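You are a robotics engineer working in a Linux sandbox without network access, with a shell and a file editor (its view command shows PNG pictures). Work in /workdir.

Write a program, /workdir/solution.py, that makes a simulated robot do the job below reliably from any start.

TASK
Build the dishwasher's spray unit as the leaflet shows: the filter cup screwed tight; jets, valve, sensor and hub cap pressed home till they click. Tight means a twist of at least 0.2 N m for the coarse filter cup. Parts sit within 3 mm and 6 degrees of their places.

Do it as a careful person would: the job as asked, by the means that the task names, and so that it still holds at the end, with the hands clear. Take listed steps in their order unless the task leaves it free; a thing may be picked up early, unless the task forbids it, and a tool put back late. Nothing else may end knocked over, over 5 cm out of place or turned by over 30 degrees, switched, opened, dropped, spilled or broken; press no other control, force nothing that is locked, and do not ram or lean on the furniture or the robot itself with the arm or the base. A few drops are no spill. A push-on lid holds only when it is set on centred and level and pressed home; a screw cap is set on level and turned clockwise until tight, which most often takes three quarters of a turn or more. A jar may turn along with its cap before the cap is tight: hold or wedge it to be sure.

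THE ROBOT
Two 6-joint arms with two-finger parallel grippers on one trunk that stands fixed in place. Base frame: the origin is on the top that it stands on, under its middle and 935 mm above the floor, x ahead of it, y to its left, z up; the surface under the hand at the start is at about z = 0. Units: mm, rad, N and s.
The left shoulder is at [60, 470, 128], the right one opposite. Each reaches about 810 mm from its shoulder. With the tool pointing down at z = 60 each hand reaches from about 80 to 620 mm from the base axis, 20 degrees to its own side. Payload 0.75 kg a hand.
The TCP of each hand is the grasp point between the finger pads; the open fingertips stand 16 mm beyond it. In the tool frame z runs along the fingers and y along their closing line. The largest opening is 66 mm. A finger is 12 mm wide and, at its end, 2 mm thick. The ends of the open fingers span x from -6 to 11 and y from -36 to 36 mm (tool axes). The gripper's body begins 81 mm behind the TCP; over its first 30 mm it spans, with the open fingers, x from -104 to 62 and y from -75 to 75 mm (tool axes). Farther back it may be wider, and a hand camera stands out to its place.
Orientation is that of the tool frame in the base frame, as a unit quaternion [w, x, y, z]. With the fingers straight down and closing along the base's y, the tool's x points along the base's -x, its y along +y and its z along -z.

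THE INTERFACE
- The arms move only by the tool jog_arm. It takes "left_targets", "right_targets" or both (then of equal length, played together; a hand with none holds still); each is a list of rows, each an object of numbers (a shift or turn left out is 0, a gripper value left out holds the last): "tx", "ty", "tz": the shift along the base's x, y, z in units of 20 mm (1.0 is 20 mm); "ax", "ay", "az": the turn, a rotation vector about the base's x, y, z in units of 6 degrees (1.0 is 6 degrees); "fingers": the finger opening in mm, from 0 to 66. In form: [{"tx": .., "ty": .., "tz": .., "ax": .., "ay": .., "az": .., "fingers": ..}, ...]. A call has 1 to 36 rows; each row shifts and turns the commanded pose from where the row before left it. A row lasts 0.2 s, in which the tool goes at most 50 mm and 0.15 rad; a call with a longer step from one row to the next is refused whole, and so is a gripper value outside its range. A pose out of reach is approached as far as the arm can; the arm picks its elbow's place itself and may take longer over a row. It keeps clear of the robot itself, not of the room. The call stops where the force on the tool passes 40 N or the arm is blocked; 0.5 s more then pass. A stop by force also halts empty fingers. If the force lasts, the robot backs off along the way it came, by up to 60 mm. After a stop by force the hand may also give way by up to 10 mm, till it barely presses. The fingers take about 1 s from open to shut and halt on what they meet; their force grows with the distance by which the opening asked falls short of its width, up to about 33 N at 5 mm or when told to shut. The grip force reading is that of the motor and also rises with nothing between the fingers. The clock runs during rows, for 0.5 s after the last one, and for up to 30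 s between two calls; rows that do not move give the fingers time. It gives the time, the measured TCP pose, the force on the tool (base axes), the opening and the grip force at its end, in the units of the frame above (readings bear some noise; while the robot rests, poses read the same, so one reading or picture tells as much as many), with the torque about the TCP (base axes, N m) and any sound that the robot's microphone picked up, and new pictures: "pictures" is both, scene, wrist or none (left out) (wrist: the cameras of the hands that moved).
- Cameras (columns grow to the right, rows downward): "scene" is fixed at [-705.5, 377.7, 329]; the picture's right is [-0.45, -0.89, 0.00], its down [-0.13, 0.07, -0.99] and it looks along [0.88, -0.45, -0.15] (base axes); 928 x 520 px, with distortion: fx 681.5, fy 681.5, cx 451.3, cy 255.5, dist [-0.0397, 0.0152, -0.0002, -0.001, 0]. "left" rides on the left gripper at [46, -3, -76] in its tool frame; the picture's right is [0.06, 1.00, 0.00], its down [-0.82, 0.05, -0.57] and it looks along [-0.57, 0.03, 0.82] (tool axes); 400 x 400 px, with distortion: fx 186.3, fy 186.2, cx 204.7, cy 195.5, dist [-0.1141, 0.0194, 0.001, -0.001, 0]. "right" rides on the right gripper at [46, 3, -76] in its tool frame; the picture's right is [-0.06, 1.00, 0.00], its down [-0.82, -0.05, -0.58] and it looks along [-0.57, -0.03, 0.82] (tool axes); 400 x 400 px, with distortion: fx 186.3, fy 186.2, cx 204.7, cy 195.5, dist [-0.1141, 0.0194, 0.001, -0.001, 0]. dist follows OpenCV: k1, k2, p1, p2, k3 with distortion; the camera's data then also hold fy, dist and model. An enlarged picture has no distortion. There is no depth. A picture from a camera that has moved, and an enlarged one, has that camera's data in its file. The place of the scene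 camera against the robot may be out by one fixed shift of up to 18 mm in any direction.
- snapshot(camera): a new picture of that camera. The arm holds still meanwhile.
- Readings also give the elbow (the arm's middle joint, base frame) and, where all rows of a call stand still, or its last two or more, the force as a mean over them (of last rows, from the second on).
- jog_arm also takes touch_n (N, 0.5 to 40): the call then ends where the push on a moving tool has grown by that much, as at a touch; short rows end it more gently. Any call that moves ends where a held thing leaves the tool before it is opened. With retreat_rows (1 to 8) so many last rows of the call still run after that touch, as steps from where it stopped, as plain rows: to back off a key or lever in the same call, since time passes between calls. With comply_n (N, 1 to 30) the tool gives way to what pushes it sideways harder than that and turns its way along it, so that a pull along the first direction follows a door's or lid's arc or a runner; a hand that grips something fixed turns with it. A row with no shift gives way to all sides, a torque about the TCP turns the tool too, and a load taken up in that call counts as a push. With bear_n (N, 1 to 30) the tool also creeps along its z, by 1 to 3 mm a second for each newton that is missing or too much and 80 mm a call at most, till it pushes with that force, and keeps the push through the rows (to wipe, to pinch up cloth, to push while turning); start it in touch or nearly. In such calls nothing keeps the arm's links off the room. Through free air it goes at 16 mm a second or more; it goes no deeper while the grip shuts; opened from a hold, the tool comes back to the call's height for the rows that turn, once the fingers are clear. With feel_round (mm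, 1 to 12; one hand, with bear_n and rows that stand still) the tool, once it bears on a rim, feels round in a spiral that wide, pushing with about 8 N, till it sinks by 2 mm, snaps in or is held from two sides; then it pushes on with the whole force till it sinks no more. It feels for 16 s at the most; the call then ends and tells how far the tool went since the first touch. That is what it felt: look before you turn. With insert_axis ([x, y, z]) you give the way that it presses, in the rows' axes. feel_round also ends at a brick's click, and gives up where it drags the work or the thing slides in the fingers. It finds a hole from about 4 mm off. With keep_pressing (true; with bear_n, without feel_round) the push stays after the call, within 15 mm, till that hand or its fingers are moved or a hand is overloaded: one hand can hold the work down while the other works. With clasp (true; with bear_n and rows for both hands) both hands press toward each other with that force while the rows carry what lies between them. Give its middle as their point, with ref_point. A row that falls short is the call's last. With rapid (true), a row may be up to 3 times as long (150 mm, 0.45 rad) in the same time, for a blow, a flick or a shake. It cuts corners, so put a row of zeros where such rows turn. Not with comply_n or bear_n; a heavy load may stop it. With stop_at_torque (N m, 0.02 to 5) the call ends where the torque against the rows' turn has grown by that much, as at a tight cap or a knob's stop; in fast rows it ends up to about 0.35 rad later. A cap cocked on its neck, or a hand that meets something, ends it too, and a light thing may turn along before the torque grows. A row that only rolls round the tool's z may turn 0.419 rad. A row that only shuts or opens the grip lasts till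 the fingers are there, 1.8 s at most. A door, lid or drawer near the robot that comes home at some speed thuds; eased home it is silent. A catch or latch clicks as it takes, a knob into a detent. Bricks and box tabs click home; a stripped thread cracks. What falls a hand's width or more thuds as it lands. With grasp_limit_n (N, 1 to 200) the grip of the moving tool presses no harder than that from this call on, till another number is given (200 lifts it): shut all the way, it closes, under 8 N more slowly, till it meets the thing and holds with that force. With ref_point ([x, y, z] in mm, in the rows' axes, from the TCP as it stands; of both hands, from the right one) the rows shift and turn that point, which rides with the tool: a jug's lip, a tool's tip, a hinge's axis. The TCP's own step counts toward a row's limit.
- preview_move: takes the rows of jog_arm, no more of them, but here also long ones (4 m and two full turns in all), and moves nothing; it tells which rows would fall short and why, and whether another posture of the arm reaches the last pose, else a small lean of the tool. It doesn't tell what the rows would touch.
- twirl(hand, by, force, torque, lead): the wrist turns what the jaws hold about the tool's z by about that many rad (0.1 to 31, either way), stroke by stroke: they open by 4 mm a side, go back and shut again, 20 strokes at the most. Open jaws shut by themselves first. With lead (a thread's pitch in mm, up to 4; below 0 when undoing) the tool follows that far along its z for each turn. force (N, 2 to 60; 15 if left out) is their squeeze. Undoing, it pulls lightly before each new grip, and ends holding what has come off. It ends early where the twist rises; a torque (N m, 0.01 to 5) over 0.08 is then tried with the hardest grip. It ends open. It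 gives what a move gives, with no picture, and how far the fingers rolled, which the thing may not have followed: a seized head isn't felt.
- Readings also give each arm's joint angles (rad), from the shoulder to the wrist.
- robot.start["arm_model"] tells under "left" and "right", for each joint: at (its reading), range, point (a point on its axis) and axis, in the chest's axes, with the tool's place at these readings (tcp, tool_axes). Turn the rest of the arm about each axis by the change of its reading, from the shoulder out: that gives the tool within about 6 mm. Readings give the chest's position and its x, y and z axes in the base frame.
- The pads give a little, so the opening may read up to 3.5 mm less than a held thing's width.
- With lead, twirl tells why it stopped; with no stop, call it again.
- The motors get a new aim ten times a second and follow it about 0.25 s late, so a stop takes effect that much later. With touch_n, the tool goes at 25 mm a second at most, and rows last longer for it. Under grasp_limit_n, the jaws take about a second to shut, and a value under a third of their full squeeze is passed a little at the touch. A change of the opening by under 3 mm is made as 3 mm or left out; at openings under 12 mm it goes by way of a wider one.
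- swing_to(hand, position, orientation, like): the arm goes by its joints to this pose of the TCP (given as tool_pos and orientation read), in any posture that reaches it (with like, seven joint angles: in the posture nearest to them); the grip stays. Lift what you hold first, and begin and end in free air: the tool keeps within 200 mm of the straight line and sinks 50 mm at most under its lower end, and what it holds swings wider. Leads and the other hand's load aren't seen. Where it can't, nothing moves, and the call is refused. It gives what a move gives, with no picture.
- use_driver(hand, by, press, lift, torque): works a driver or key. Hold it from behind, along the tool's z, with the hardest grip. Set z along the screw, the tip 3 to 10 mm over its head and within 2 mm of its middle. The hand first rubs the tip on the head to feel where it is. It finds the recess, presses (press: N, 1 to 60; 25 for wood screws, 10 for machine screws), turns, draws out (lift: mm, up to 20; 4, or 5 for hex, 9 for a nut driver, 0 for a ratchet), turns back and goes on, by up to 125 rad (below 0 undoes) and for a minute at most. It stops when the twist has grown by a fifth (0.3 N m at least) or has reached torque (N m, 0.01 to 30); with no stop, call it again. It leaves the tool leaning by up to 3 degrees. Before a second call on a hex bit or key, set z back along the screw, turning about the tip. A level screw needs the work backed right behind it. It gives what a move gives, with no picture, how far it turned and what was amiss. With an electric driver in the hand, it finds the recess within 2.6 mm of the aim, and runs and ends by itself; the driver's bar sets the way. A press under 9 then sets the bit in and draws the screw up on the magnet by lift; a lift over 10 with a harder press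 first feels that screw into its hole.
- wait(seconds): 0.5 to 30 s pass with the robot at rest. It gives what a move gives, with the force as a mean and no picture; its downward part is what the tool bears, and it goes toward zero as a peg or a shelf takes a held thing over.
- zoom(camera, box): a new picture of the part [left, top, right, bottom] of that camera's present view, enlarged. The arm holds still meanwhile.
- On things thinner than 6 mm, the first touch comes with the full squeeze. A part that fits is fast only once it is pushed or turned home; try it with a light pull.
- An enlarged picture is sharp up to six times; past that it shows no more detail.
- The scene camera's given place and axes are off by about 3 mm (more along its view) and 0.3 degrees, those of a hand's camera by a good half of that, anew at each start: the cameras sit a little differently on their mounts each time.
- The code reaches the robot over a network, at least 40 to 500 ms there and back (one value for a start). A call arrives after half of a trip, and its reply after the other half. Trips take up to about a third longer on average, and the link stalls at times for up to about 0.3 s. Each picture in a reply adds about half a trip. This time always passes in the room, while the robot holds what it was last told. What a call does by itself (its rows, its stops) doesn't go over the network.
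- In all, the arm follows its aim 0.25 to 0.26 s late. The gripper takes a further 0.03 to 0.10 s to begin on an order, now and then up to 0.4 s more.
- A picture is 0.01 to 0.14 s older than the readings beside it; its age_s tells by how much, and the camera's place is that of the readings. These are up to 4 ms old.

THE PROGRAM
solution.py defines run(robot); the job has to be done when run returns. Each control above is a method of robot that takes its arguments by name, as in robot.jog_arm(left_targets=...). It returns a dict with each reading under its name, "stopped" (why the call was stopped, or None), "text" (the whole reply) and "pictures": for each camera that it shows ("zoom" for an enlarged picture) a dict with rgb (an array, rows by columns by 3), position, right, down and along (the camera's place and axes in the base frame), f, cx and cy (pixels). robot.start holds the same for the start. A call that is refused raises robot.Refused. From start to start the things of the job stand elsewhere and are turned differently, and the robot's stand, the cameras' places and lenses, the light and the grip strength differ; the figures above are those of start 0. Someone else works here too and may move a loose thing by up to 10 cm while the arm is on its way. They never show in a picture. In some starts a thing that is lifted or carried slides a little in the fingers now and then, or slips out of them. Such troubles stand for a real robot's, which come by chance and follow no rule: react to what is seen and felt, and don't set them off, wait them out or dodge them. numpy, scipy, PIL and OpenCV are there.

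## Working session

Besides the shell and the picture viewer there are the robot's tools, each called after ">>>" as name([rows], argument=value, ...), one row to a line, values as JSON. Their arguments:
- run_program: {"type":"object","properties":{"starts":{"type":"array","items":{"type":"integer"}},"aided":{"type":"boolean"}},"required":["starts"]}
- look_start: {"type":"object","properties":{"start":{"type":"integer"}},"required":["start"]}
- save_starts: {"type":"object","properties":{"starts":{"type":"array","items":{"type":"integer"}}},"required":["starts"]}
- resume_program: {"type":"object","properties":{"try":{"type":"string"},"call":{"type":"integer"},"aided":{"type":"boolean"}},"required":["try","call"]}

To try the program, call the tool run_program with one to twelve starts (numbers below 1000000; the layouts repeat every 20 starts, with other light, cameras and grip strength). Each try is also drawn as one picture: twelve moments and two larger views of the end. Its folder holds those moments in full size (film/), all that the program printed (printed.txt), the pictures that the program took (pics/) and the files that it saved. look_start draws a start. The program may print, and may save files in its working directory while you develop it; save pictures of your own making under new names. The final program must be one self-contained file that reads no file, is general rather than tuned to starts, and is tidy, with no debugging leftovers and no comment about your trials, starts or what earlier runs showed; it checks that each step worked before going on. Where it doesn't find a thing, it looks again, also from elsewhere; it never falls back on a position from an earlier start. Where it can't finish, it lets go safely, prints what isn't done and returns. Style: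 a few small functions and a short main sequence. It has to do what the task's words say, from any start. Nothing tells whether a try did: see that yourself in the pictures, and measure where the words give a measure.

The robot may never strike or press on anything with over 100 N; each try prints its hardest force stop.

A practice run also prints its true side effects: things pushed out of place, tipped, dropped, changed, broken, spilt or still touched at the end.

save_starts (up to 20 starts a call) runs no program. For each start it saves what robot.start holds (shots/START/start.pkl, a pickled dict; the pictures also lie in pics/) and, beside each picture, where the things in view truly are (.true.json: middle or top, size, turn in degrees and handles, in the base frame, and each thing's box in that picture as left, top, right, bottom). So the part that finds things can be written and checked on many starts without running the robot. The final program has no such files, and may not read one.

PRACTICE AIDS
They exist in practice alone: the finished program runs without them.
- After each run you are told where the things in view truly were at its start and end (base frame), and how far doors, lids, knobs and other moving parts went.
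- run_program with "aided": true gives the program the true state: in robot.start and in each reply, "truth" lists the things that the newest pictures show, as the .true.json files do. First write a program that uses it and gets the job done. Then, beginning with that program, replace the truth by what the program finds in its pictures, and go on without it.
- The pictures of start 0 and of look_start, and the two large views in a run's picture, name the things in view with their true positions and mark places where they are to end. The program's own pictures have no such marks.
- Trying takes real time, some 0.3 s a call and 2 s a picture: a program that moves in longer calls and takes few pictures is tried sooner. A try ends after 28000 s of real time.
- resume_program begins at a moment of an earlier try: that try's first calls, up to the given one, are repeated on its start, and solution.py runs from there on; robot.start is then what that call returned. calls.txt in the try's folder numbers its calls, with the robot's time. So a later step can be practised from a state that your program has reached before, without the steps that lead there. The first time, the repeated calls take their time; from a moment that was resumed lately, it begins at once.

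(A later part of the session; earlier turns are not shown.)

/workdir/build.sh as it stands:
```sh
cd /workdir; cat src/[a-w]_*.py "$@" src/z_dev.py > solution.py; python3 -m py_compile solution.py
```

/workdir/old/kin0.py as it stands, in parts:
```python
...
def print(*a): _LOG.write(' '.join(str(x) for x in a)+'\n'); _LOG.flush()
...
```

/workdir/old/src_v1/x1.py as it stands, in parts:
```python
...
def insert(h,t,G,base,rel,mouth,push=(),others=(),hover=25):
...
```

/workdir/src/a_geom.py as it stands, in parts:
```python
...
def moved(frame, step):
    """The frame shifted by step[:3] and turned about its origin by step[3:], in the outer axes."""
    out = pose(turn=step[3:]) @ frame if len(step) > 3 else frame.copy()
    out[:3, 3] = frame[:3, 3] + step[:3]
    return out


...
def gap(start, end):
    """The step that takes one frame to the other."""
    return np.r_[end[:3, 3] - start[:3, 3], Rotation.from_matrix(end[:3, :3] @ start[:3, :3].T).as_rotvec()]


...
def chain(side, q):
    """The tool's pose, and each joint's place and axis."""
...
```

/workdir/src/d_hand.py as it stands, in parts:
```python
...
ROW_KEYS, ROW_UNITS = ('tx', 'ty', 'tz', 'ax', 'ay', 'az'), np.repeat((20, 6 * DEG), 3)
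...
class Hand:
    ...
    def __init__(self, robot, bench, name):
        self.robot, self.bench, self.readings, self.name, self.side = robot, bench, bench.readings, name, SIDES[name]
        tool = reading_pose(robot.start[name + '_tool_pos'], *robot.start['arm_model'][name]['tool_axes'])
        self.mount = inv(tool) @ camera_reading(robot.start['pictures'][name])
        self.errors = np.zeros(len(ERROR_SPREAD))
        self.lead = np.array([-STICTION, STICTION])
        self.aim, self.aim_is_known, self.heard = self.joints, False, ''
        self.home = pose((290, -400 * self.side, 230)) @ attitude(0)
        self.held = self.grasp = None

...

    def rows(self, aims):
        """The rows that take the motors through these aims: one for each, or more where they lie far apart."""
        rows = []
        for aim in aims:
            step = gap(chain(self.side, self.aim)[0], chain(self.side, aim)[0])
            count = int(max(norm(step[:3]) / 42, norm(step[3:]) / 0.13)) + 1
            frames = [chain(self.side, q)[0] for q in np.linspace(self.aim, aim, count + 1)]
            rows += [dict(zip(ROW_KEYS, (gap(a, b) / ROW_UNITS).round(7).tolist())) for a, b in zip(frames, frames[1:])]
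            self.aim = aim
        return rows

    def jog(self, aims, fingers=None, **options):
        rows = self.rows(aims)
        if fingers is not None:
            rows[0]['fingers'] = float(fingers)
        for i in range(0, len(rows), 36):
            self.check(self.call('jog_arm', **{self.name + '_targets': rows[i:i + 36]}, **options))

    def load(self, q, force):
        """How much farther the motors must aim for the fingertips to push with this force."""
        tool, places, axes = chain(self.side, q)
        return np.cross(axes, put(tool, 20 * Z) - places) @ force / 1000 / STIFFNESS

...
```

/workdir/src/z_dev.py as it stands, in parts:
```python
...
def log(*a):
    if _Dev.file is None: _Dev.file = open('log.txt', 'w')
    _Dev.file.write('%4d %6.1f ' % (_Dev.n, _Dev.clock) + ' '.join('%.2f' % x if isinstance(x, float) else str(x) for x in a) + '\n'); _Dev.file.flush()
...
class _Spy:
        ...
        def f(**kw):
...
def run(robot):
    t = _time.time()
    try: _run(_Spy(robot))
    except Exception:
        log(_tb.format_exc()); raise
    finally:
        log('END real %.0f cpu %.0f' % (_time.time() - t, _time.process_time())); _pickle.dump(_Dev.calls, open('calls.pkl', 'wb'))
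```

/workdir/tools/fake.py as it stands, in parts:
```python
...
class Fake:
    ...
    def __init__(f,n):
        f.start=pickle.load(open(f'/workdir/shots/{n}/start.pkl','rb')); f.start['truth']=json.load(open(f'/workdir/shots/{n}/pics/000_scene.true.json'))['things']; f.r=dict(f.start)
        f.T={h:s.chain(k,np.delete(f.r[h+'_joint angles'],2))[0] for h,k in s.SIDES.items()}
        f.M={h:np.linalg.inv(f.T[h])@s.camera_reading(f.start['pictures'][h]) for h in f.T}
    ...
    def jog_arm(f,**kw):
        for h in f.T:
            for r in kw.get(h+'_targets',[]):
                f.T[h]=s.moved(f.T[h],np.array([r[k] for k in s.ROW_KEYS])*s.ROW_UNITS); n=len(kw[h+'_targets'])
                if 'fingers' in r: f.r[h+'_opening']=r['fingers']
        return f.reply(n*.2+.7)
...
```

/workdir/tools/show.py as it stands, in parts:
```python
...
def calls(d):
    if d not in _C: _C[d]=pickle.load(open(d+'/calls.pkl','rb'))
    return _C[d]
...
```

>>> run_program(starts=[0,1,2,3,4,5,6,7,8,9], aided=true)

```text
start 0: the program crashed; ended at 56 s after 39 calls; force stops 0; side effects: none; picture: runs/018_start0/film.png
truly, at the start (base frame, mm): dishwasher sump middle [299.0, -115.0, 67.0], turned -90.0 degrees; fine filter tube middle [248.0, -315.0, 23.0], turned -54.0 degrees; flat strainer middle [395.0, -461.0, 10.0], turned -94.0 degrees; hub seal middle [365.0, 116.0, 4.0], turned 113.0 degrees; bearing ring middle [234.0, -484.0, 5.0], turned -91.0 degrees; bare spray arm middle [502.0, -278.0, 9.0], turned -89.0 degrees; thrust ring middle [425.0, -157.0, 4.0], turned -156.0 degrees; drain check valve middle [221.0, 86.0, 12.0], turned -88.0 degrees; water sensor middle [265.0, 218.0, 10.0], turned 98.0 degrees; coarse filter cup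 middle [248.0, -417.0, 26.0], turned -49.0 degrees; wash jet middle [304.0, 330.0, 7.0], turned 71.0 degrees; wash jet middle [366.0, 53.0, 7.0], turned -7.0 degrees; drive jet middle [293.0, 36.0, 7.0], turned -87.0 degrees; wash jet middle [365.0, 199.0, 7.0], turned -37.0 degrees; wash jet middle [262.0, 76.0, 7.0], turned -105.0 degrees; wash jet middle [331.0, 164.0, 7.0], turned 7.0 degrees
truly, at the end (base frame, mm): dishwasher sump middle [299.0, -115.0, 67.0], turned -90.0 degrees; fine filter tube middle [248.0, -315.0, 23.0], turned -54.0 degrees; flat strainer middle [395.0, -461.0, 10.0], turned -94.0 degrees; hub seal middle [365.0, 116.0, 4.0], turned 113.0 degrees; bearing ring middle [234.0, -484.0, 5.0], turned -91.0 degrees; bare spray arm middle [502.0, -278.0, 9.0], turned -89.0 degrees; thrust ring middle [425.0, -157.0, 4.0], turned -156.0 degrees; drain check valve middle [221.0, 86.0, 12.0], turned -88.0 degrees; water sensor middle [265.0, 218.0, 10.0], turned 98.0 degrees; coarse filter cup middle [248.0, -417.0, 26.0], turned -49.0 degrees; wash jet middle [112.0, -98.0, 7.0], turned 74.0 degrees; wash jet middle [304.0, 330.0, 7.0], turned 71.0 degrees; wash jet middle [366.0, 53.0, 7.0], turned -7.0 degrees; drive jet middle [293.0, 36.0, 7.0], turned -87.0 degrees; wash jet middle [365.0, 199.0, 7.0], turned -37.0 degrees; wash jet middle [262.0, 76.0, 7.0], turned -105.0 degrees
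Traceback (most recent call last):
  File "solution.py", line 800, in run
    try: _run(_Spy(robot))
         ~~~~^^^^^^^^^^^^^
  File "solution.py", line 747, in run
    overview(b); S=survey(b,S); _pickle.dump((S,[(h.errors,h.mount) for h in b.hands],robot.start),open('state.pkl','wb'))
                   ~~~~~~^^^^^
  File "solution.py", line 729, in survey
    travel(h,T); v=h.look(); F=fit(v,Thing(SUMP,S),(10,10,10,.05,.05,.05),25); F=fit(v,Thing(SUMP,F.pose),(20,20,20,.1,.1,.1))
    ~~~~~~^^^^^
  File "solution.py", line 703, in travel
    hand.follow(route(hand, target, max(hand.opening, opening or 0)), opening)
    ~~~~~~~~~~~^^^^^^^^^^^^^^^^^^^^^^^^^^^^^^^^^^^^^^^^^^^^^^^^^^^^^^^^^^^^^^^
  File "solution.py", line 512, in follow
    self.jog(aims + [aims[-1]] * 2 + [self.aim_for(q, 0)], fingers)
    ~~~~~~~~^^^^^^^^^^^^^^^^^^^^^^^^^^^^^^^^^^^^^^^^^^^^^^^^^^^^^^^
  File "solution.py", line 497, in jog
    self.check(self.call('jog_arm', **{self.name + '_targets': rows[i:i + 36]}, **options))
               ~~~~~~~~~^^^^^^^^^^^^^^^^^^^^^^^^^^^^^^^^^^^^^^^^^^^^^^^^^^^^^^^^^^^^^^^^^^
  File "solution.py", line 422, in call
    reply = getattr(self.robot, control)(**arguments)
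  File "solution.py", line 772, in f
    try: r = getattr(s.robot, name)(**kw)
             ~~~~~~~~~~~~~~~~~~~~~~^^^^^^
Refused: row 3 steps farther than a row can; nothing moved

start 1: the program crashed; ended at 61 s after 39 calls; force stops 0; side effects: none; picture: runs/018_start1/film.png
truly, at the start (base frame, mm): dishwasher sump middle [252.0, -54.0, 67.0], turned -178.0 degrees; fine filter tube middle [410.0, -244.0, 23.0], turned -7.0 degrees; flat strainer middle [393.0, -444.0, 10.0], turned -89.0 degrees; hub seal middle [402.0, -65.0, 4.0], turned -161.0 degrees; bearing ring middle [238.0, -473.0, 5.0], turned -75.0 degrees; bare spray arm middle [503.0, -229.0, 9.0], turned -88.0 degrees; thrust ring middle [245.0, -202.0, 4.0], turned -140.0 degrees; drain check valve middle [220.0, 76.0, 12.0], turned -95.0 degrees; water sensor middle [317.0, 128.0, 10.0], turned 142.0 degrees; coarse filter cup middle [259.0, -327.0, 26.0], turned 80.0 degrees; wash jet middle [66.0, 32.0, 7.0], turned -75.0 degrees; wash jet middle [387.0, 64.0, 7.0], turned 77.0 degrees; wash jet middle [182.0, 125.0, 7.0], turned 135.0 degrees; drive jet middle [296.0, 57.0, 7.0], turned 160.0 degrees; wash jet middle [380.0, 207.0, 7.0], turned -58.0 degrees; wash jet middle [372.0, 148.0, 7.0], turned 143.0 degrees
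truly, at the end (base frame, mm): dishwasher sump middle [252.0, -54.0, 67.0], turned -178.0 degrees; fine filter tube middle [410.0, -244.0, 23.0], turned -7.0 degrees; flat strainer middle [393.0, -444.0, 10.0], turned -89.0 degrees; bearing ring middle [238.0, -473.0, 5.0], turned -75.0 degrees; bare spray arm middle [503.0, -229.0, 9.0], turned -88.0 degrees; thrust ring middle [245.0, -202.0, 4.0], turned -140.0 degrees; drain check valve middle [220.0, 76.0, 12.0], turned -95.0 degrees; water sensor middle [317.0, 128.0, 10.0], turned 142.0 degrees; coarse filter cup middle [259.0, -327.0, 26.0], turned 80.0 degrees; wash jet middle [66.0, 32.0, 7.0], turned -75.0 degrees; wash jet middle [387.0, 64.0, 7.0], turned 77.0 degrees; wash jet middle [182.0, 125.0, 7.0], turned 135.0 degrees; drive jet middle [296.0, 57.0, 7.0], turned 160.0 degrees; wash jet middle [380.0, 207.0, 7.0], turned -58.0 degrees; wash jet middle [372.0, 148.0, 7.0], turned 143.0 degrees; wash jet middle [248.0, 360.0, 7.0], turned -115.0 degrees
Traceback (most recent call last):
  File "solution.py", line 800, in run
    try: _run(_Spy(robot))
         ~~~~^^^^^^^^^^^^^
  File "solution.py", line 747, in run
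    overview(b); S=survey(b,S); _pickle.dump((S,[(h.errors,h.mount) for h in b.hands],robot.start),open('state.pkl','wb'))
                   ~~~~~~^^^^^
  File "solution.py", line 729, in survey
    travel(h,T); v=h.look(); F=fit(v,Thing(SUMP,S),(10,10,10,.05,.05,.05),25); F=fit(v,Thing(SUMP,F.pose),(20,20,20,.1,.1,.1))
    ~~~~~~^^^^^
  File "solution.py", line 703, in travel
    hand.follow(route(hand, target, max(hand.opening, opening or 0)), opening)
    ~~~~~~~~~~~^^^^^^^^^^^^^^^^^^^^^^^^^^^^^^^^^^^^^^^^^^^^^^^^^^^^^^^^^^^^^^^
  File "solution.py", line 512, in follow
    self.jog(aims + [aims[-1]] * 2 + [self.aim_for(q, 0)], fingers)
    ~~~~~~~~^^^^^^^^^^^^^^^^^^^^^^^^^^^^^^^^^^^^^^^^^^^^^^^^^^^^^^^
  File "solution.py", line 497, in jog
    self.check(self.call('jog_arm', **{self.name + '_targets': rows[i:i + 36]}, **options))
               ~~~~~~~~~^^^^^^^^^^^^^^^^^^^^^^^^^^^^^^^^^^^^^^^^^^^^^^^^^^^^^^^^^^^^^^^^^^
  File "solution.py", line 422, in call
    reply = getattr(self.robot, control)(**arguments)
  File "solution.py", line 772, in f
    try: r = getattr(s.robot, name)(**kw)
             ~~~~~~~~~~~~~~~~~~~~~~^^^^^^
Refused: row 3 steps farther than a row can; nothing moved

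start 2: the program crashed; ended at 8 s after 5 calls; force stops 0; side effects: none; picture: runs/018_start2/film.png
truly, at the start (base frame, mm): dishwasher sump middle [253.0, -112.0, 67.0], turned -135.0 degrees; fine filter tube middle [257.0, -306.0, 23.0], turned -59.0 degrees; flat strainer middle [394.0, -422.0, 10.0], turned -91.0 degrees; hub seal middle [366.0, 104.0, 4.0], turned -3.0 degrees; bearing ring middle [243.0, -488.0, 5.0], turned -92.0 degrees; bare spray arm middle [499.0, -223.0, 9.0], turned -89.0 degrees; drain check valve middle [228.0, 69.0, 12.0], turned -97.0 degrees; water sensor middle [431.0, -135.0, 10.0], turned -44.0 degrees; coarse filter cup middle [287.0, -403.0, 35.0], turned -90.0 degrees; wash jet middle [256.0, 174.0, 7.0], turned -62.0 degrees; wash jet middle [352.0, 323.0, 7.0], turned -7.0 degrees; wash jet middle [122.0, 295.0, 7.0], turned -153.0 degrees; drive jet middle [356.0, 154.0, 7.0], turned 81.0 degrees; wash jet middle [274.0, 360.0, 7.0], turned 5.0 degrees; wash jet middle [275.0, 103.0, 7.0], turned 48.0 degrees; wash jet middle [312.0, 238.0, 7.0], turned -93.0 degrees
truly, at the end (base frame, mm): dishwasher sump middle [253.0, -112.0, 67.0], turned -135.0 degrees; fine filter tube middle [257.0, -306.0, 23.0], turned -59.0 degrees; flat strainer middle [394.0, -422.0, 10.0], turned -91.0 degrees; hub seal middle [366.0, 104.0, 4.0], turned -3.0 degrees; bearing ring middle [243.0, -488.0, 5.0], turned -92.0 degrees; bare spray arm middle [499.0, -223.0, 9.0], turned -89.0 degrees; thrust ring middle [496.0, -468.0, 4.0], turned 159.0 degrees; drain check valve middle [228.0, 69.0, 12.0], turned -97.0 degrees; water sensor middle [431.0, -135.0, 10.0], turned -44.0 degrees; coarse filter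 cup middle [287.0, -403.0, 35.0], turned -90.0 degrees; wash jet middle [256.0, 174.0, 7.0], turned -62.0 degrees; wash jet middle [352.0, 323.0, 7.0], turned -7.0 degrees; wash jet middle [122.0, 295.0, 7.0], turned -153.0 degrees; drive jet middle [356.0, 154.0, 7.0], turned 81.0 degrees; wash jet middle [274.0, 360.0, 7.0], turned 5.0 degrees; wash jet middle [275.0, 103.0, 7.0], turned 48.0 degrees
Traceback (most recent call last):
  File "solution.py", line 800, in run
    try: _run(_Spy(robot))
         ~~~~^^^^^^^^^^^^^
  File "solution.py", line 747, in run
    overview(b); S=survey(b,S); _pickle.dump((S,[(h.errors,h.mount) for h in b.hands],robot.start),open('state.pkl','wb'))
    ~~~~~~~~^^^
  File "solution.py", line 718, in overview
    travel(h,pose((x,-y*h.side,220))@attitude(0)); views.append(h.look())
    ~~~~~~^^^^^^^^^^^^^^^^^^^^^^^^^^^^^^^^^^^^^^^
  File "solution.py", line 703, in travel
    hand.follow(route(hand, target, max(hand.opening, opening or 0)), opening)
                ~~~~~^^^^^^^^^^^^^^^^^^^^^^^^^^^^^^^^^^^^^^^^^^^^^^^
  File "solution.py", line 693, in route
    raise Trouble('no clear way for the %s hand' % hand.name)
<run_path>.Trouble: no clear way for the left hand

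start 3: the program crashed; ended at 8 s after 5 calls; force stops 0; side effects: none; picture: runs/018_start3/film.png
truly, at the start (base frame, mm): dishwasher sump middle [294.0, -103.0, 67.0], turned 127.0 degrees; fine filter tube middle [236.0, -299.0, 23.0], turned 176.0 degrees; flat strainer middle [389.0, -432.0, 10.0], turned -87.0 degrees; hub seal middle [252.0, 237.0, 4.0], turned 28.0 degrees; bearing ring middle [230.0, -397.0, 5.0], turned -81.0 degrees; bare spray arm middle [493.0, -230.0, 9.0], turned -91.0 degrees; thrust ring middle [311.0, -285.0, 4.0], turned -99.0 degrees; drain check valve middle [230.0, 63.0, 12.0], turned -95.0 degrees; water sensor middle [303.0, 141.0, 10.0], turned 40.0 degrees; coarse filter cup middle [417.0, -307.0, 26.0], turned -81.0 degrees; wash jet middle [454.0, -33.0, 7.0], turned -9.0 degrees; wash jet middle [351.0, 157.0, 7.0], turned 60.0 degrees; wash jet middle [275.0, 314.0, 7.0], turned 7.0 degrees; drive jet middle [254.0, 115.0, 7.0], turned -118.0 degrees; wash jet middle [399.0, 61.0, 7.0], turned -83.0 degrees; wash jet middle [307.0, 183.0, 7.0], turned 0.0 degrees
truly, at the end (base frame, mm): dishwasher sump middle [294.0, -103.0, 67.0], turned 127.0 degrees; fine filter tube middle [236.0, -299.0, 23.0], turned 176.0 degrees; flat strainer middle [389.0, -432.0, 10.0], turned -87.0 degrees; hub seal middle [252.0, 237.0, 4.0], turned 28.0 degrees; bearing ring middle [230.0, -397.0, 5.0], turned -81.0 degrees; bare spray arm middle [493.0, -230.0, 9.0], turned -91.0 degrees; thrust ring middle [311.0, -285.0, 4.0], turned -99.0 degrees; drain check valve middle [230.0, 63.0, 12.0], turned -95.0 degrees; water sensor middle [303.0, 141.0, 10.0], turned 40.0 degrees; coarse filter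 cup middle [417.0, -307.0, 26.0], turned -81.0 degrees; wash jet middle [454.0, -33.0, 7.0], turned -9.0 degrees; wash jet middle [351.0, 157.0, 7.0], turned 60.0 degrees; wash jet middle [275.0, 314.0, 7.0], turned 7.0 degrees; drive jet middle [254.0, 115.0, 7.0], turned -118.0 degrees; wash jet middle [399.0, 61.0, 7.0], turned -83.0 degrees; wash jet middle [307.0, 183.0, 7.0], turned 0.0 degrees
Traceback (most recent call last):
  File "solution.py", line 800, in run
    try: _run(_Spy(robot))
         ~~~~^^^^^^^^^^^^^
  File "solution.py", line 747, in run
    overview(b); S=survey(b,S); _pickle.dump((S,[(h.errors,h.mount) for h in b.hands],robot.start),open('state.pkl','wb'))
    ~~~~~~~~^^^
  File "solution.py", line 718, in overview
    travel(h,pose((x,-y*h.side,220))@attitude(0)); views.append(h.look())
    ~~~~~~^^^^^^^^^^^^^^^^^^^^^^^^^^^^^^^^^^^^^^^
  File "solution.py", line 703, in travel
    hand.follow(route(hand, target, max(hand.opening, opening or 0)), opening)
                ~~~~~^^^^^^^^^^^^^^^^^^^^^^^^^^^^^^^^^^^^^^^^^^^^^^^
  File "solution.py", line 693, in route
    raise Trouble('no clear way for the %s hand' % hand.name)
<run_path>.Trouble: no clear way for the left hand

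start 4: the program crashed; ended at 8 s after 5 calls; force stops 0; side effects: none; picture: runs/018_start4/film.png
truly, at the start (base frame, mm): dishwasher sump middle [274.0, -113.0, 67.0], turned -89.0 degrees; fine filter tube middle [416.0, -303.0, 23.0], turned 115.0 degrees; flat strainer middle [407.0, -478.0, 10.0], turned -80.0 degrees; hub seal middle [336.0, 255.0, 4.0], turned 172.0 degrees; bearing ring middle [235.0, -463.0, 5.0], turned -86.0 degrees; bare spray arm middle [523.0, -257.0, 9.0], turned -91.0 degrees; thrust ring middle [346.0, -311.0, 4.0], turned 73.0 degrees; drain check valve middle [226.0, 105.0, 12.0], turned -76.0 degrees; water sensor middle [351.0, 73.0, 10.0], turned 177.0 degrees; coarse filter cup middle [265.0, -348.0, 26.0], turned 51.0 degrees; wash jet middle [462.0, -41.0, 7.0], turned 11.0 degrees; wash jet middle [306.0, 66.0, 7.0], turned 115.0 degrees; wash jet middle [275.0, 105.0, 7.0], turned -6.0 degrees; drive jet middle [303.0, 174.0, 7.0], turned 19.0 degrees; wash jet middle [343.0, 163.0, 7.0], turned 65.0 degrees; wash jet middle [457.0, -158.0, 7.0], turned 140.0 degrees
truly, at the end (base frame, mm): dishwasher sump middle [274.0, -113.0, 67.0], turned -89.0 degrees; fine filter tube middle [416.0, -303.0, 23.0], turned 115.0 degrees; flat strainer middle [407.0, -478.0, 10.0], turned -80.0 degrees; hub seal middle [336.0, 255.0, 4.0], turned 172.0 degrees; bearing ring middle [235.0, -463.0, 5.0], turned -86.0 degrees; bare spray arm middle [523.0, -257.0, 9.0], turned -91.0 degrees; thrust ring middle [346.0, -311.0, 4.0], turned 73.0 degrees; drain check valve middle [226.0, 105.0, 12.0], turned -76.0 degrees; water sensor middle [351.0, 73.0, 10.0], turned 177.0 degrees; coarse filter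 cup middle [265.0, -348.0, 26.0], turned 51.0 degrees; wash jet middle [462.0, -41.0, 7.0], turned 11.0 degrees; wash jet middle [306.0, 66.0, 7.0], turned 115.0 degrees; wash jet middle [275.0, 105.0, 7.0], turned -6.0 degrees; drive jet middle [303.0, 174.0, 7.0], turned 19.0 degrees; wash jet middle [343.0, 163.0, 7.0], turned 65.0 degrees; wash jet middle [457.0, -158.0, 7.0], turned 140.0 degrees
Traceback (most recent call last):
  File "solution.py", line 800, in run
    try: _run(_Spy(robot))
         ~~~~^^^^^^^^^^^^^
  File "solution.py", line 747, in run
    overview(b); S=survey(b,S); _pickle.dump((S,[(h.errors,h.mount) for h in b.hands],robot.start),open('state.pkl','wb'))
    ~~~~~~~~^^^
  File "solution.py", line 718, in overview
    travel(h,pose((x,-y*h.side,220))@attitude(0)); views.append(h.look())
    ~~~~~~^^^^^^^^^^^^^^^^^^^^^^^^^^^^^^^^^^^^^^^
  File "solution.py", line 703, in travel
    hand.follow(route(hand, target, max(hand.opening, opening or 0)), opening)
                ~~~~~^^^^^^^^^^^^^^^^^^^^^^^^^^^^^^^^^^^^^^^^^^^^^^^
  File "solution.py", line 693, in route
    raise Trouble('no clear way for the %s hand' % hand.name)
<run_path>.Trouble: no clear way for the left hand

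start 5: the program crashed; ended at 8 s after 5 calls; force stops 0; side effects: none; picture: runs/018_start5/film.png
truly, at the start (base frame, mm): dishwasher sump middle [289.0, -125.0, 67.0], turned -17.0 degrees; fine filter tube middle [277.0, -278.0, 23.0], turned -89.0 degrees; flat strainer middle [389.0, -432.0, 10.0], turned -87.0 degrees; hub seal middle [376.0, 69.0, 4.0], turned -6.0 degrees; bearing ring middle [233.0, -474.0, 5.0], turned -93.0 degrees; bare spray arm middle [495.0, -239.0, 9.0], turned -92.0 degrees; thrust ring middle [411.0, -287.0, 4.0], turned 108.0 degrees; drain check valve middle [229.0, 42.0, 12.0], turned -88.0 degrees; water sensor middle [283.0, 35.0, 10.0], turned 134.0 degrees; coarse filter cup middle [287.0, -383.0, 26.0], turned 15.0 degrees; wash jet middle [413.0, 13.0, 7.0], turned 112.0 degrees; wash jet middle [354.0, 142.0, 7.0], turned -108.0 degrees; wash jet middle [287.0, 186.0, 7.0], turned 77.0 degrees; drive jet middle [334.0, 325.0, 7.0], turned -169.0 degrees; wash jet middle [346.0, 228.0, 7.0], turned 124.0 degrees; wash jet middle [347.0, 188.0, 7.0], turned 119.0 degrees
truly, at the end (base frame, mm): dishwasher sump middle [289.0, -125.0, 67.0], turned -17.0 degrees; fine filter tube middle [277.0, -278.0, 23.0], turned -89.0 degrees; flat strainer middle [389.0, -432.0, 10.0], turned -87.0 degrees; hub seal middle [376.0, 69.0, 4.0], turned -6.0 degrees; bearing ring middle [233.0, -474.0, 5.0], turned -93.0 degrees; bare spray arm middle [495.0, -239.0, 9.0], turned -92.0 degrees; thrust ring middle [411.0, -287.0, 4.0], turned 108.0 degrees; drain check valve middle [229.0, 42.0, 12.0], turned -88.0 degrees; water sensor middle [283.0, 35.0, 10.0], turned 134.0 degrees; coarse filter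 cup middle [287.0, -383.0, 26.0], turned 15.0 degrees; wash jet middle [413.0, 13.0, 7.0], turned 112.0 degrees; wash jet middle [354.0, 142.0, 7.0], turned -108.0 degrees; wash jet middle [287.0, 186.0, 7.0], turned 77.0 degrees; drive jet middle [334.0, 325.0, 7.0], turned -169.0 degrees; wash jet middle [346.0, 228.0, 7.0], turned 124.0 degrees; wash jet middle [347.0, 188.0, 7.0], turned 119.0 degrees
Traceback (most recent call last):
  File "solution.py", line 800, in run
    try: _run(_Spy(robot))
         ~~~~^^^^^^^^^^^^^
  File "solution.py", line 747, in run
    overview(b); S=survey(b,S); _pickle.dump((S,[(h.errors,h.mount) for h in b.hands],robot.start),open('state.pkl','wb'))
    ~~~~~~~~^^^
  File "solution.py", line 718, in overview
    travel(h,pose((x,-y*h.side,220))@attitude(0)); views.append(h.look())
    ~~~~~~^^^^^^^^^^^^^^^^^^^^^^^^^^^^^^^^^^^^^^^
  File "solution.py", line 703, in travel
    hand.follow(route(hand, target, max(hand.opening, opening or 0)), opening)
                ~~~~~^^^^^^^^^^^^^^^^^^^^^^^^^^^^^^^^^^^^^^^^^^^^^^^
  File "solution.py", line 693, in route
    raise Trouble('no clear way for the %s hand' % hand.name)
<run_path>.Trouble: no clear way for the left hand

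start 6: the program crashed; ended at 9 s after 5 calls; force stops 0; side effects: none; picture: runs/018_start6/film.png
truly, at the start (base frame, mm): dishwasher sump middle [247.0, -92.0, 67.0], turned 43.0 degrees; fine filter tube middle [334.0, -267.0, 23.0], turned -87.0 degrees; flat strainer middle [384.0, -433.0, 10.0], turned -92.0 degrees; hub seal middle [309.0, 124.0, 4.0], turned 90.0 degrees; bearing ring middle [241.0, -468.0, 5.0], turned -67.0 degrees; bare spray arm middle [492.0, -198.0, 9.0], turned -91.0 degrees; thrust ring middle [429.0, -219.0, 4.0], turned 166.0 degrees; drain check valve middle [223.0, 87.0, 12.0], turned -89.0 degrees; water sensor middle [330.0, 198.0, 10.0], turned -123.0 degrees; coarse filter cup middle [245.0, -375.0, 26.0], turned 112.0 degrees; wash jet middle [307.0, 306.0, 7.0], turned 34.0 degrees; wash jet middle [407.0, 15.0, 7.0], turned 28.0 degrees; wash jet middle [385.0, 104.0, 7.0], turned 6.0 degrees; drive jet middle [263.0, 164.0, 7.0], turned 160.0 degrees; wash jet middle [265.0, 83.0, 7.0], turned 23.0 degrees; wash jet middle [406.0, -59.0, 7.0], turned -6.0 degrees
truly, at the end (base frame, mm): dishwasher sump middle [247.0, -92.0, 67.0], turned 43.0 degrees; fine filter tube middle [334.0, -267.0, 23.0], turned -87.0 degrees; flat strainer middle [384.0, -433.0, 10.0], turned -92.0 degrees; hub seal middle [309.0, 124.0, 4.0], turned 90.0 degrees; bearing ring middle [241.0, -468.0, 5.0], turned -67.0 degrees; bare spray arm middle [492.0, -198.0, 9.0], turned -91.0 degrees; thrust ring middle [429.0, -219.0, 4.0], turned 166.0 degrees; drain check valve middle [223.0, 87.0, 12.0], turned -89.0 degrees; water sensor middle [330.0, 198.0, 10.0], turned -123.0 degrees; coarse filter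 cup middle [245.0, -375.0, 26.0], turned 112.0 degrees; wash jet middle [307.0, 306.0, 7.0], turned 34.0 degrees; wash jet middle [407.0, 15.0, 7.0], turned 28.0 degrees; wash jet middle [385.0, 104.0, 7.0], turned 6.0 degrees; drive jet middle [263.0, 164.0, 7.0], turned 160.0 degrees; wash jet middle [265.0, 83.0, 7.0], turned 23.0 degrees; wash jet middle [406.0, -59.0, 7.0], turned -6.0 degrees
Traceback (most recent call last):
  File "solution.py", line 800, in run
    try: _run(_Spy(robot))
         ~~~~^^^^^^^^^^^^^
  File "solution.py", line 747, in run
    overview(b); S=survey(b,S); _pickle.dump((S,[(h.errors,h.mount) for h in b.hands],robot.start),open('state.pkl','wb'))
    ~~~~~~~~^^^
  File "solution.py", line 718, in overview
    travel(h,pose((x,-y*h.side,220))@attitude(0)); views.append(h.look())
    ~~~~~~^^^^^^^^^^^^^^^^^^^^^^^^^^^^^^^^^^^^^^^
  File "solution.py", line 703, in travel
    hand.follow(route(hand, target, max(hand.opening, opening or 0)), opening)
                ~~~~~^^^^^^^^^^^^^^^^^^^^^^^^^^^^^^^^^^^^^^^^^^^^^^^
  File "solution.py", line 693, in route
    raise Trouble('no clear way for the %s hand' % hand.name)
<run_path>.Trouble: no clear way for the left hand

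start 7: the program crashed; ended at 60 s after 39 calls; force stops 0; side effects: none; picture: runs/018_start7/film.png
truly, at the start (base frame, mm): dishwasher sump middle [291.0, -112.0, 67.0], turned -89.0 degrees; fine filter tube middle [320.0, -272.0, 23.0], turned 104.0 degrees; flat strainer middle [423.0, -473.0, 10.0], turned -94.0 degrees; hub seal middle [357.0, 60.0, 4.0], turned -21.0 degrees; bearing ring middle [235.0, -466.0, 5.0], turned -100.0 degrees; bare spray arm middle [495.0, -205.0, 9.0], turned -91.0 degrees; thrust ring middle [412.0, -265.0, 4.0], turned -80.0 degrees; drain check valve middle [229.0, 87.0, 12.0], turned -96.0 degrees; water sensor middle [293.0, 100.0, 10.0], turned -64.0 degrees; coarse filter cup middle [226.0, -375.0, 26.0], turned 163.0 degrees; wash jet middle [98.0, -76.0, 7.0], turned 136.0 degrees; wash jet middle [314.0, 249.0, 7.0], turned -175.0 degrees; wash jet middle [299.0, 57.0, 7.0], turned 162.0 degrees; drive jet middle [379.0, 144.0, 7.0], turned -127.0 degrees; wash jet middle [322.0, 207.0, 7.0], turned -61.0 degrees; wash jet middle [324.0, 154.0, 7.0], turned 90.0 degrees
truly, at the end (base frame, mm): dishwasher sump middle [291.0, -112.0, 67.0], turned -89.0 degrees; fine filter tube middle [320.0, -272.0, 23.0], turned 104.0 degrees; flat strainer middle [423.0, -473.0, 10.0], turned -94.0 degrees; hub seal middle [357.0, 60.0, 4.0], turned -21.0 degrees; bearing ring middle [235.0, -466.0, 5.0], turned -100.0 degrees; bare spray arm middle [495.0, -205.0, 9.0], turned -91.0 degrees; thrust ring middle [412.0, -265.0, 4.0], turned -80.0 degrees; drain check valve middle [229.0, 87.0, 12.0], turned -96.0 degrees; water sensor middle [293.0, 100.0, 10.0], turned -64.0 degrees; coarse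 filter cup middle [226.0, -375.0, 26.0], turned 163.0 degrees; wash jet middle [98.0, -76.0, 7.0], turned 136.0 degrees; wash jet middle [314.0, 249.0, 7.0], turned -175.0 degrees; wash jet middle [299.0, 57.0, 7.0], turned 162.0 degrees; drive jet middle [379.0, 144.0, 7.0], turned -127.0 degrees; wash jet middle [322.0, 207.0, 7.0], turned -61.0 degrees; wash jet middle [324.0, 154.0, 7.0], turned 90.0 degrees
Traceback (most recent call last):
  File "solution.py", line 800, in run
    try: _run(_Spy(robot))
         ~~~~^^^^^^^^^^^^^
  File "solution.py", line 747, in run
    overview(b); S=survey(b,S); _pickle.dump((S,[(h.errors,h.mount) for h in b.hands],robot.start),open('state.pkl','wb'))
                   ~~~~~~^^^^^
  File "solution.py", line 729, in survey
    travel(h,T); v=h.look(); F=fit(v,Thing(SUMP,S),(10,10,10,.05,.05,.05),25); F=fit(v,Thing(SUMP,F.pose),(20,20,20,.1,.1,.1))
    ~~~~~~^^^^^
  File "solution.py", line 703, in travel
    hand.follow(route(hand, target, max(hand.opening, opening or 0)), opening)
    ~~~~~~~~~~~^^^^^^^^^^^^^^^^^^^^^^^^^^^^^^^^^^^^^^^^^^^^^^^^^^^^^^^^^^^^^^^
  File "solution.py", line 512, in follow
    self.jog(aims + [aims[-1]] * 2 + [self.aim_for(q, 0)], fingers)
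    ~~~~~~~~^^^^^^^^^^^^^^^^^^^^^^^^^^^^^^^^^^^^^^^^^^^^^^^^^^^^^^^
  File "solution.py", line 497, in jog
    self.check(self.call('jog_arm', **{self.name + '_targets': rows[i:i + 36]}, **options))
               ~~~~~~~~~^^^^^^^^^^^^^^^^^^^^^^^^^^^^^^^^^^^^^^^^^^^^^^^^^^^^^^^^^^^^^^^^^^
  File "solution.py", line 422, in call
    reply = getattr(self.robot, control)(**arguments)
  File "solution.py", line 772, in f
    try: r = getattr(s.robot, name)(**kw)
             ~~~~~~~~~~~~~~~~~~~~~~^^^^^^
Refused: row 3 steps farther than a row can; nothing moved

start 8: the program crashed; ended at 7 s after 5 calls; force stops 0; side effects: none; picture: runs/018_start8/film.png
truly, at the start (base frame, mm): dishwasher sump middle [248.0, -79.0, 67.0], turned -104.0 degrees; fine filter tube middle [326.0, -269.0, 23.0], turned 126.0 degrees; flat strainer middle [373.0, -462.0, 10.0], turned -73.0 degrees; hub seal middle [402.0, 326.0, 4.0], turned 49.0 degrees; bearing ring middle [233.0, -489.0, 5.0], turned -141.0 degrees; bare spray arm middle [493.0, -230.0, 9.0], turned -91.0 degrees; thrust ring middle [413.0, -248.0, 4.0], turned -33.0 degrees; drain check valve middle [222.0, 78.0, 12.0], turned -98.0 degrees; water sensor middle [283.0, 224.0, 10.0], turned 104.0 degrees; coarse filter cup middle [266.0, -275.0, 26.0], turned -13.0 degrees; wash jet middle [297.0, 299.0, 7.0], turned 137.0 degrees; wash jet middle [362.0, 146.0, 7.0], turned 26.0 degrees; drive jet middle [266.0, 132.0, 7.0], turned 163.0 degrees; wash jet middle [379.0, 9.0, 7.0], turned 151.0 degrees; wash jet middle [392.0, 243.0, 7.0], turned -144.0 degrees; wash jet middle [408.0, -147.0, 7.0], turned -33.0 degrees
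truly, at the end (base frame, mm): dishwasher sump middle [248.0, -79.0, 67.0], turned -104.0 degrees; fine filter tube middle [326.0, -269.0, 23.0], turned 126.0 degrees; flat strainer middle [373.0, -462.0, 10.0], turned -73.0 degrees; hub seal middle [402.0, 326.0, 4.0], turned 49.0 degrees; bearing ring middle [233.0, -489.0, 5.0], turned -141.0 degrees; bare spray arm middle [493.0, -230.0, 9.0], turned -91.0 degrees; thrust ring middle [413.0, -248.0, 4.0], turned -33.0 degrees; drain check valve middle [222.0, 78.0, 12.0], turned -98.0 degrees; water sensor middle [283.0, 224.0, 10.0], turned 104.0 degrees; coarse filter cup middle [266.0, -275.0, 26.0], turned -13.0 degrees; wash jet middle [297.0, 299.0, 7.0], turned 137.0 degrees; wash jet middle [362.0, 146.0, 7.0], turned 26.0 degrees; drive jet middle [266.0, 132.0, 7.0], turned 163.0 degrees; wash jet middle [379.0, 9.0, 7.0], turned 151.0 degrees; wash jet middle [392.0, 243.0, 7.0], turned -144.0 degrees; wash jet middle [408.0, -147.0, 7.0], turned -33.0 degrees
Traceback (most recent call last):
  File "solution.py", line 800, in run
    try: _run(_Spy(robot))
         ~~~~^^^^^^^^^^^^^
  File "solution.py", line 747, in run
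    overview(b); S=survey(b,S); _pickle.dump((S,[(h.errors,h.mount) for h in b.hands],robot.start),open('state.pkl','wb'))
    ~~~~~~~~^^^
  File "solution.py", line 718, in overview
    travel(h,pose((x,-y*h.side,220))@attitude(0)); views.append(h.look())
    ~~~~~~^^^^^^^^^^^^^^^^^^^^^^^^^^^^^^^^^^^^^^^
  File "solution.py", line 703, in travel
    hand.follow(route(hand, target, max(hand.opening, opening or 0)), opening)
                ~~~~~^^^^^^^^^^^^^^^^^^^^^^^^^^^^^^^^^^^^^^^^^^^^^^^
  File "solution.py", line 693, in route
    raise Trouble('no clear way for the %s hand' % hand.name)
<run_path>.Trouble: no clear way for the left hand

start 9: the program crashed; ended at 2 s after 2 calls; force stops 0; side effects: none; picture: runs/018_start9/film.png
truly, at the start (base frame, mm): dishwasher sump middle [261.0, -129.0, 67.0], turned -170.0 degrees; fine filter tube middle [381.0, -303.0, 23.0], turned 126.0 degrees; flat strainer middle [391.0, -450.0, 10.0], turned -85.0 degrees; hub seal middle [246.0, 265.0, 4.0], turned -94.0 degrees; bearing ring middle [239.0, -456.0, 5.0], turned -92.0 degrees; bare spray arm middle [508.0, -216.0, 9.0], turned -85.0 degrees; thrust ring middle [434.0, -175.0, 4.0], turned -50.0 degrees; drain check valve middle [226.0, 42.0, 12.0], turned -72.0 degrees; water sensor middle [308.0, 33.0, 10.0], turned -63.0 degrees; coarse filter cup middle [258.0, -392.0, 35.0], turned -90.0 degrees; wash jet middle [412.0, -115.0, 7.0], turned -153.0 degrees; wash jet middle [334.0, 157.0, 7.0], turned 23.0 degrees; wash jet middle [290.0, 333.0, 7.0], turned 113.0 degrees; drive jet middle [375.0, 0.0, 7.0], turned -176.0 degrees; wash jet middle [363.0, 48.0, 7.0], turned 51.0 degrees; wash jet middle [232.0, 115.0, 7.0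], turned 68.0 degrees
truly, at the end (base frame, mm): dishwasher sump middle [261.0, -129.0, 67.0], turned -170.0 degrees; fine filter tube middle [381.0, -303.0, 23.0], turned 126.0 degrees; flat strainer middle [391.0, -450.0, 10.0], turned -85.0 degrees; hub seal middle [246.0, 265.0, 4.0], turned -94.0 degrees; bearing ring middle [239.0, -456.0, 5.0], turned -92.0 degrees; bare spray arm middle [508.0, -216.0, 9.0], turned -85.0 degrees; thrust ring middle [434.0, -175.0, 4.0], turned -50.0 degrees; drain check valve middle [226.0, 42.0, 12.0], turned -72.0 degrees; water sensor middle [308.0, 33.0, 10.0], turned -63.0 degrees; coarse filter cup middle [258.0, -392.0, 35.0], turned -90.0 degrees; wash jet middle [412.0, -115.0, 7.0], turned -153.0 degrees; wash jet middle [334.0, 157.0, 7.0], turned 23.0 degrees; wash jet middle [290.0, 333.0, 7.0], turned 113.0 degrees; drive jet middle [375.0, 0.0, 7.0], turned -176.0 degrees; wash jet middle [363.0, 48.0, 7.0], turned 51.0 degrees; wash jet middle [232.0, 115.0, 7.0], turned 68.0 degrees
Traceback (most recent call last):
  File "solution.py", line 800, in run
    try: _run(_Spy(robot))
         ~~~~^^^^^^^^^^^^^
  File "solution.py", line 747, in run
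    overview(b); S=survey(b,S); _pickle.dump((S,[(h.errors,h.mount) for h in b.hands],robot.start),open('state.pkl','wb'))
    ~~~~~~~~^^^
  File "solution.py", line 718, in overview
    travel(h,pose((x,-y*h.side,220))@attitude(0)); views.append(h.look())
    ~~~~~~^^^^^^^^^^^^^^^^^^^^^^^^^^^^^^^^^^^^^^^
  File "solution.py", line 699, in travel
    park(hand.other)
    ~~~~^^^^^^^^^^^^
  File "solution.py", line 711, in park
    travel(hand, hand.home, alone=False)
    ~~~~~~^^^^^^^^^^^^^^^^^^^^^^^^^^^^^^
  File "solution.py", line 703, in travel
    hand.follow(route(hand, target, max(hand.opening, opening or 0)), opening)
                ~~~~~^^^^^^^^^^^^^^^^^^^^^^^^^^^^^^^^^^^^^^^^^^^^^^^
  File "solution.py", line 693, in route
    raise Trouble('no clear way for the %s hand' % hand.name)
<run_path>.Trouble: no clear way for the right hand
```

```bash
cd /workdir; grep -h -E "END|trouble|\*|Error|Trouble" runs/018*/log.txt | cut -c1-220; cat runs/018_start1/log.txt | cut -c1-110; ls runs/018_start1 | head -20
```

```text
    self.jog(aims + [aims[-1]] * 2 + [self.aim_for(q, 0)], fingers)
    self.check(self.call('jog_arm', **{self.name + '_targets': rows[i:i + 36]}, **options))
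    reply = getattr(self.robot, control)(**arguments)
    try: r = getattr(s.robot, name)(**kw)
  38   55.9 END real 42 cpu 2
    self.jog(aims + [aims[-1]] * 2 + [self.aim_for(q, 0)], fingers)
    self.check(self.call('jog_arm', **{self.name + '_targets': rows[i:i + 36]}, **options))
    reply = getattr(self.robot, control)(**arguments)
    try: r = getattr(s.robot, name)(**kw)
  38   60.6 END real 49 cpu 2
    travel(h,pose((x,-y*h.side,220))@attitude(0)); views.append(h.look())
    raise Trouble('no clear way for the %s hand' % hand.name)
<run_path>.Trouble: no clear way for the left hand
   5    7.7 END real 6 cpu 1
    travel(h,pose((x,-y*h.side,220))@attitude(0)); views.append(h.look())
    raise Trouble('no clear way for the %s hand' % hand.name)
<run_path>.Trouble: no clear way for the left hand
   5    7.7 END real 5 cpu 1
    travel(h,pose((x,-y*h.side,220))@attitude(0)); views.append(h.look())
    raise Trouble('no clear way for the %s hand' % hand.name)
<run_path>.Trouble: no clear way for the left hand
   5    7.9 END real 6 cpu 1
    travel(h,pose((x,-y*h.side,220))@attitude(0)); views.append(h.look())
    raise Trouble('no clear way for the %s hand' % hand.name)
<run_path>.Trouble: no clear way for the left hand
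   5    7.5 END real 6 cpu 1
    travel(h,pose((x,-y*h.side,220))@attitude(0)); views.append(h.look())
    raise Trouble('no clear way for the %s hand' % hand.name)
<run_path>.Trouble: no clear way for the left hand
   5    9.0 END real 6 cpu 1
    self.jog(aims + [aims[-1]] * 2 + [self.aim_for(q, 0)], fingers)
    self.check(self.call('jog_arm', **{self.name + '_targets': rows[i:i + 36]}, **options))
    reply = getattr(self.robot, control)(**arguments)
    try: r = getattr(s.robot, name)(**kw)
  38   59.1 END real 45 cpu 2
    travel(h,pose((x,-y*h.side,220))@attitude(0)); views.append(h.look())
    raise Trouble('no clear way for the %s hand' % hand.name)
<run_path>.Trouble: no clear way for the left hand
   5    7.1 END real 5 cpu 1
    travel(h,pose((x,-y*h.side,220))@attitude(0)); views.append(h.look())
    raise Trouble('no clear way for the %s hand' % hand.name)
<run_path>.Trouble: no clear way for the right hand
   2    2.2 END real 2 cpu 1
  38   60.6 REFUSED jog_arm row 3 steps farther than a row can; nothing moved
  38   60.6 Traceback (most recent call last):
  File "solution.py", line 800, in run
    try: _run(_Spy(robot))
         ~~~~^^^^^^^^^^^^^
  File "solution.py", line 747, in run
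    overview(b); S=survey(b,S); _pickle.dump((S,[(h.errors,h.mount) for h in b.hands],robot.start),open('state
                   ~~~~~~^^^^^
  File "solution.py", line 729, in survey
    travel(h,T); v=h.look(); F=fit(v,Thing(SUMP,S),(10,10,10,.05,.05,.05),25); F=fit(v,Thing(SUMP,F.pose),(20,
    ~~~~~~^^^^^
  File "solution.py", line 703, in travel
    hand.follow(route(hand, target, max(hand.opening, opening or 0)), opening)
    ~~~~~~~~~~~^^^^^^^^^^^^^^^^^^^^^^^^^^^^^^^^^^^^^^^^^^^^^^^^^^^^^^^^^^^^^^^
  File "solution.py", line 512, in follow
    self.jog(aims + [aims[-1]] * 2 + [self.aim_for(q, 0)], fingers)
    ~~~~~~~~^^^^^^^^^^^^^^^^^^^^^^^^^^^^^^^^^^^^^^^^^^^^^^^^^^^^^^^
  File "solution.py", line 497, in jog
    self.check(self.call('jog_arm', **{self.name + '_targets': rows[i:i + 36]}, **options))
               ~~~~~~~~~^^^^^^^^^^^^^^^^^^^^^^^^^^^^^^^^^^^^^^^^^^^^^^^^^^^^^^^^^^^^^^^^^^
  File "solution.py", line 422, in call
    reply = getattr(self.robot, control)(**arguments)
  File "solution.py", line 772, in f
    try: r = getattr(s.robot, name)(**kw)
             ~~~~~~~~~~~~~~~~~~~~~~^^^^^^
           ~~~~~~~~~~~~^^
Refused: row 3 steps farther than a row can; nothing moved

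  38   60.6 END real 49 cpu 2
calls.pkl
calls.txt
film
film.png
log.txt
pics
printed.txt
solution.py
v0007.png
v0009.png
v0011.png
v0013.png
v0015.png
v0017.png
v0019.png
v0021.png
v0024.png
v0026.png
v0028.png
v0030.png
```

```bash
cd /workdir && python3 - <<'EOF'
s=open('src/d_hand.py').read()
a=s.index('    def rows(self, aims):'); b=s.index('    def jog(self')
s=s[:a]+'''    def rows(self, aims):
        """The rows that take the motors through these aims: one for each, or more where they lie far apart."""
        rows = []
        for aim in aims:
            count, excess = 1, 1.0
            while excess >= 1:
                count = int(np.ceil(count * excess))
                frames = [chain(self.side, q)[0] for q in np.linspace(self.aim, aim, count + 1)]
                gaps = np.array([gap(a, b) for a, b in zip(frames, frames[1:])])
                excess = (norm(gaps.reshape(-1, 2, 3), axis=2) / (45, 0.14)).max()
            rows += [dict(zip(ROW_KEYS, row)) for row in (gaps / ROW_UNITS).round(7).tolist()]
            self.aim = aim
        return rows

'''+s[b:]
open('src/d_hand.py','w').write(s)
s=open('src/z_dev.py').read()
s=s.replace("log(_tb.format_exc()); raise","log('CRASH', _tb.format_exc())")
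open('src/z_dev.py','w').write(s)
s=open('tools/fake.py').read()
s=s.replace("                f.T[h]=s.moved(","                g=np.array([r[k] for k in s.ROW_KEYS])*s.ROW_UNITS; assert s.norm(g[:3])<50 and s.norm(g[3:])<.15 and len(kw[h+'_targets'])<37\n                f.T[h]=s.moved(")
open('tools/fake.py','w').write(s)
import pickle,numpy as np
for n in range(20):
    d=pickle.load(open(f'shots/{n}/start.pkl','rb')); print(n,*[np.round(d[h+'_tool_pos']).astype(int) for h in ('left','right')],np.round(d['left_joint angles'],1), end=' | ' if n%2==0 else '\n')
EOF
```

```text
0 [340  93 234] [ 353 -224  236] [0.9 0.4 0.  0.9 0.  1.8 0.9] | 1 [327 133 236] [ 330 -123  236] [0.9 0.3 0.  1.2 0.  1.7 0.9]
2 [277  83 276] [ 357 -216  236] [1.1 0.4 0.  0.9 0.  1.9 1.1] | 3 [273  96 286] [ 326 -132  261] [1.1 0.3 0.  1.  0.  1.9 1. ]
4 [330 127 268] [ 309 -170  235] [0.9 0.3 0.  1.  0.  1.8 0.9] | 5 [347  60 234] [ 304 -179  257] [1.  0.6 0.  0.6 0.  1.9 1. ]
6 [287  20 235] [ 307 -284  277] [1.1 0.6 0.  0.6 0.  1.9 1.1] | 7 [341  90 234] [ 300 -187  284] [0.9 0.4 0.  0.9 0.  1.8 0.9]
8 [344  78 235] [ 320 -269  259] [0.9 0.5 0.  0.8 0.  1.8 0.9] | 9 [350  48 235] [ 284 -212  306] [1.  0.7 0.  0.5 0.  2.  1. ]
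10 [350  46 234] [ 301 -290  266] [1.  0.7 0.  0.4 0.  2.  1. ] | 11 [343  80 234] [ 323 -145  235] [0.9 0.5 0.  0.8 0.  1.8 0.9]
12 [314 164 236] [339 -92 234] [0.9 0.1 0.  1.4 0.  1.7 0.9] | 13 [311 168 236] [ 330 -121  235] [0.9 0.1 0.  1.4 0.  1.7 0.9]
14 [396 471 262] [ 331 -466  269] [-0.  -0.1  0.   1.5  0.   1.7 -0. ] | 15 [327 135 259] [ 327 -132  236] [0.9 0.3 0.  1.1 0.  1.8 0.9]
16 [324 140 236] [ 324 -140  236] [0.9 0.2 0.  1.2 0.  1.7 0.9] | 17 [350  44 233] [ 309 -282  303] [1.  0.8 0.  0.4 0.  2.  1. ]
18 [333 117 236] [ 319 -150  279] [0.9 0.3 0.  1.1 0.  1.7 0.9] | 19 [356 220 236] [ 331 -121  234] [0.7 0.1 0.  1.4 0.  1.6 0.7]
```

```bash
cd /workdir && bash build.sh src/x1.py; python3 - <<'EOF'
import sys; sys.path.insert(0,'tools')
import pickle,numpy as np
for n in (2,9):
  for c in pickle.load(open(f'runs/018_start{n}/calls.pkl','rb')): print(n,c[0],c[1].get('hand'),c[2].get('left_tool_pos'),c[2].get('right_tool_pos'),c[2].get('left_joint angles'),c[2].get('right_joint angles'))
EOF
for n in 2 9; do python3 tools/fake.py $n; tail -4 tmp/log.txt | cut -c1-150; done
```

```text
2 jog_arm None [277.6, 82.6, 275.9] [358.0, -215.8, 238.8] [1.059, 0.36, 0.0, 0.915, -0.002, 1.887, 1.054] [0.707, 0.12, 0.0, 1.386, 0.0, 1.649, 0.7]
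2 swing_to right [277.6, 82.6, 275.8] [357.8, -216.0, 239.1] [1.059, 0.36, 0.0, 0.915, -0.002, 1.887, 1.054] [0.707, 0.119, 0.0, 1.386, 0.0, 1.651, 0.7]
2 jog_arm None [277.5, 82.6, 275.7] [288.0, -400.5, 230.4] [1.059, 0.36, 0.0, 0.915, -0.002, 1.887, 1.054] [0.295, -0.4, 0.0, 1.963, 0.0, 1.576, 0.293]
2 jog_arm None [277.5, 82.2, 277.9] [288.1, -400.5, 230.5] [1.059, 0.358, 0.0, 0.911, -0.002, 1.887, 1.054] [0.295, -0.4, 0.0, 1.962, 0.0, 1.576, 0.293]
2 swing_to left [277.5, 83.0, 278.4] [288.1, -400.5, 230.6] [1.059, 0.356, 0.0, 0.911, -0.003, 1.888, 1.054] [0.295, -0.4, 0.0, 1.962, 0.0, 1.576, 0.293]
9 jog_arm None [350.3, 48.0, 234.8] [283.2, -212.2, 307.4] [0.969, 0.71, 0.0, 0.457, -0.002, 1.997, 0.962] [0.857, -0.017, 0.0, 1.325, 0.002, 1.85, 0.853]
9 swing_to right [350.2, 48.0, 234.9] [283.9, -212.2, 307.5] [0.969, 0.71, 0.0, 0.456, -0.002, 1.997, 0.962] [0.857, -0.017, 0.0, 1.325, -0.002, 1.847, 0.853]
    raise Trouble('no clear way for the %s hand' % hand.name)
solution.Trouble: no clear way for the left hand

   5    7.9 END real 1 cpu 1
    raise Trouble('no clear way for the %s hand' % hand.name)
solution.Trouble: no clear way for the right hand

   2    2.5 END real 0 cpu 1
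```

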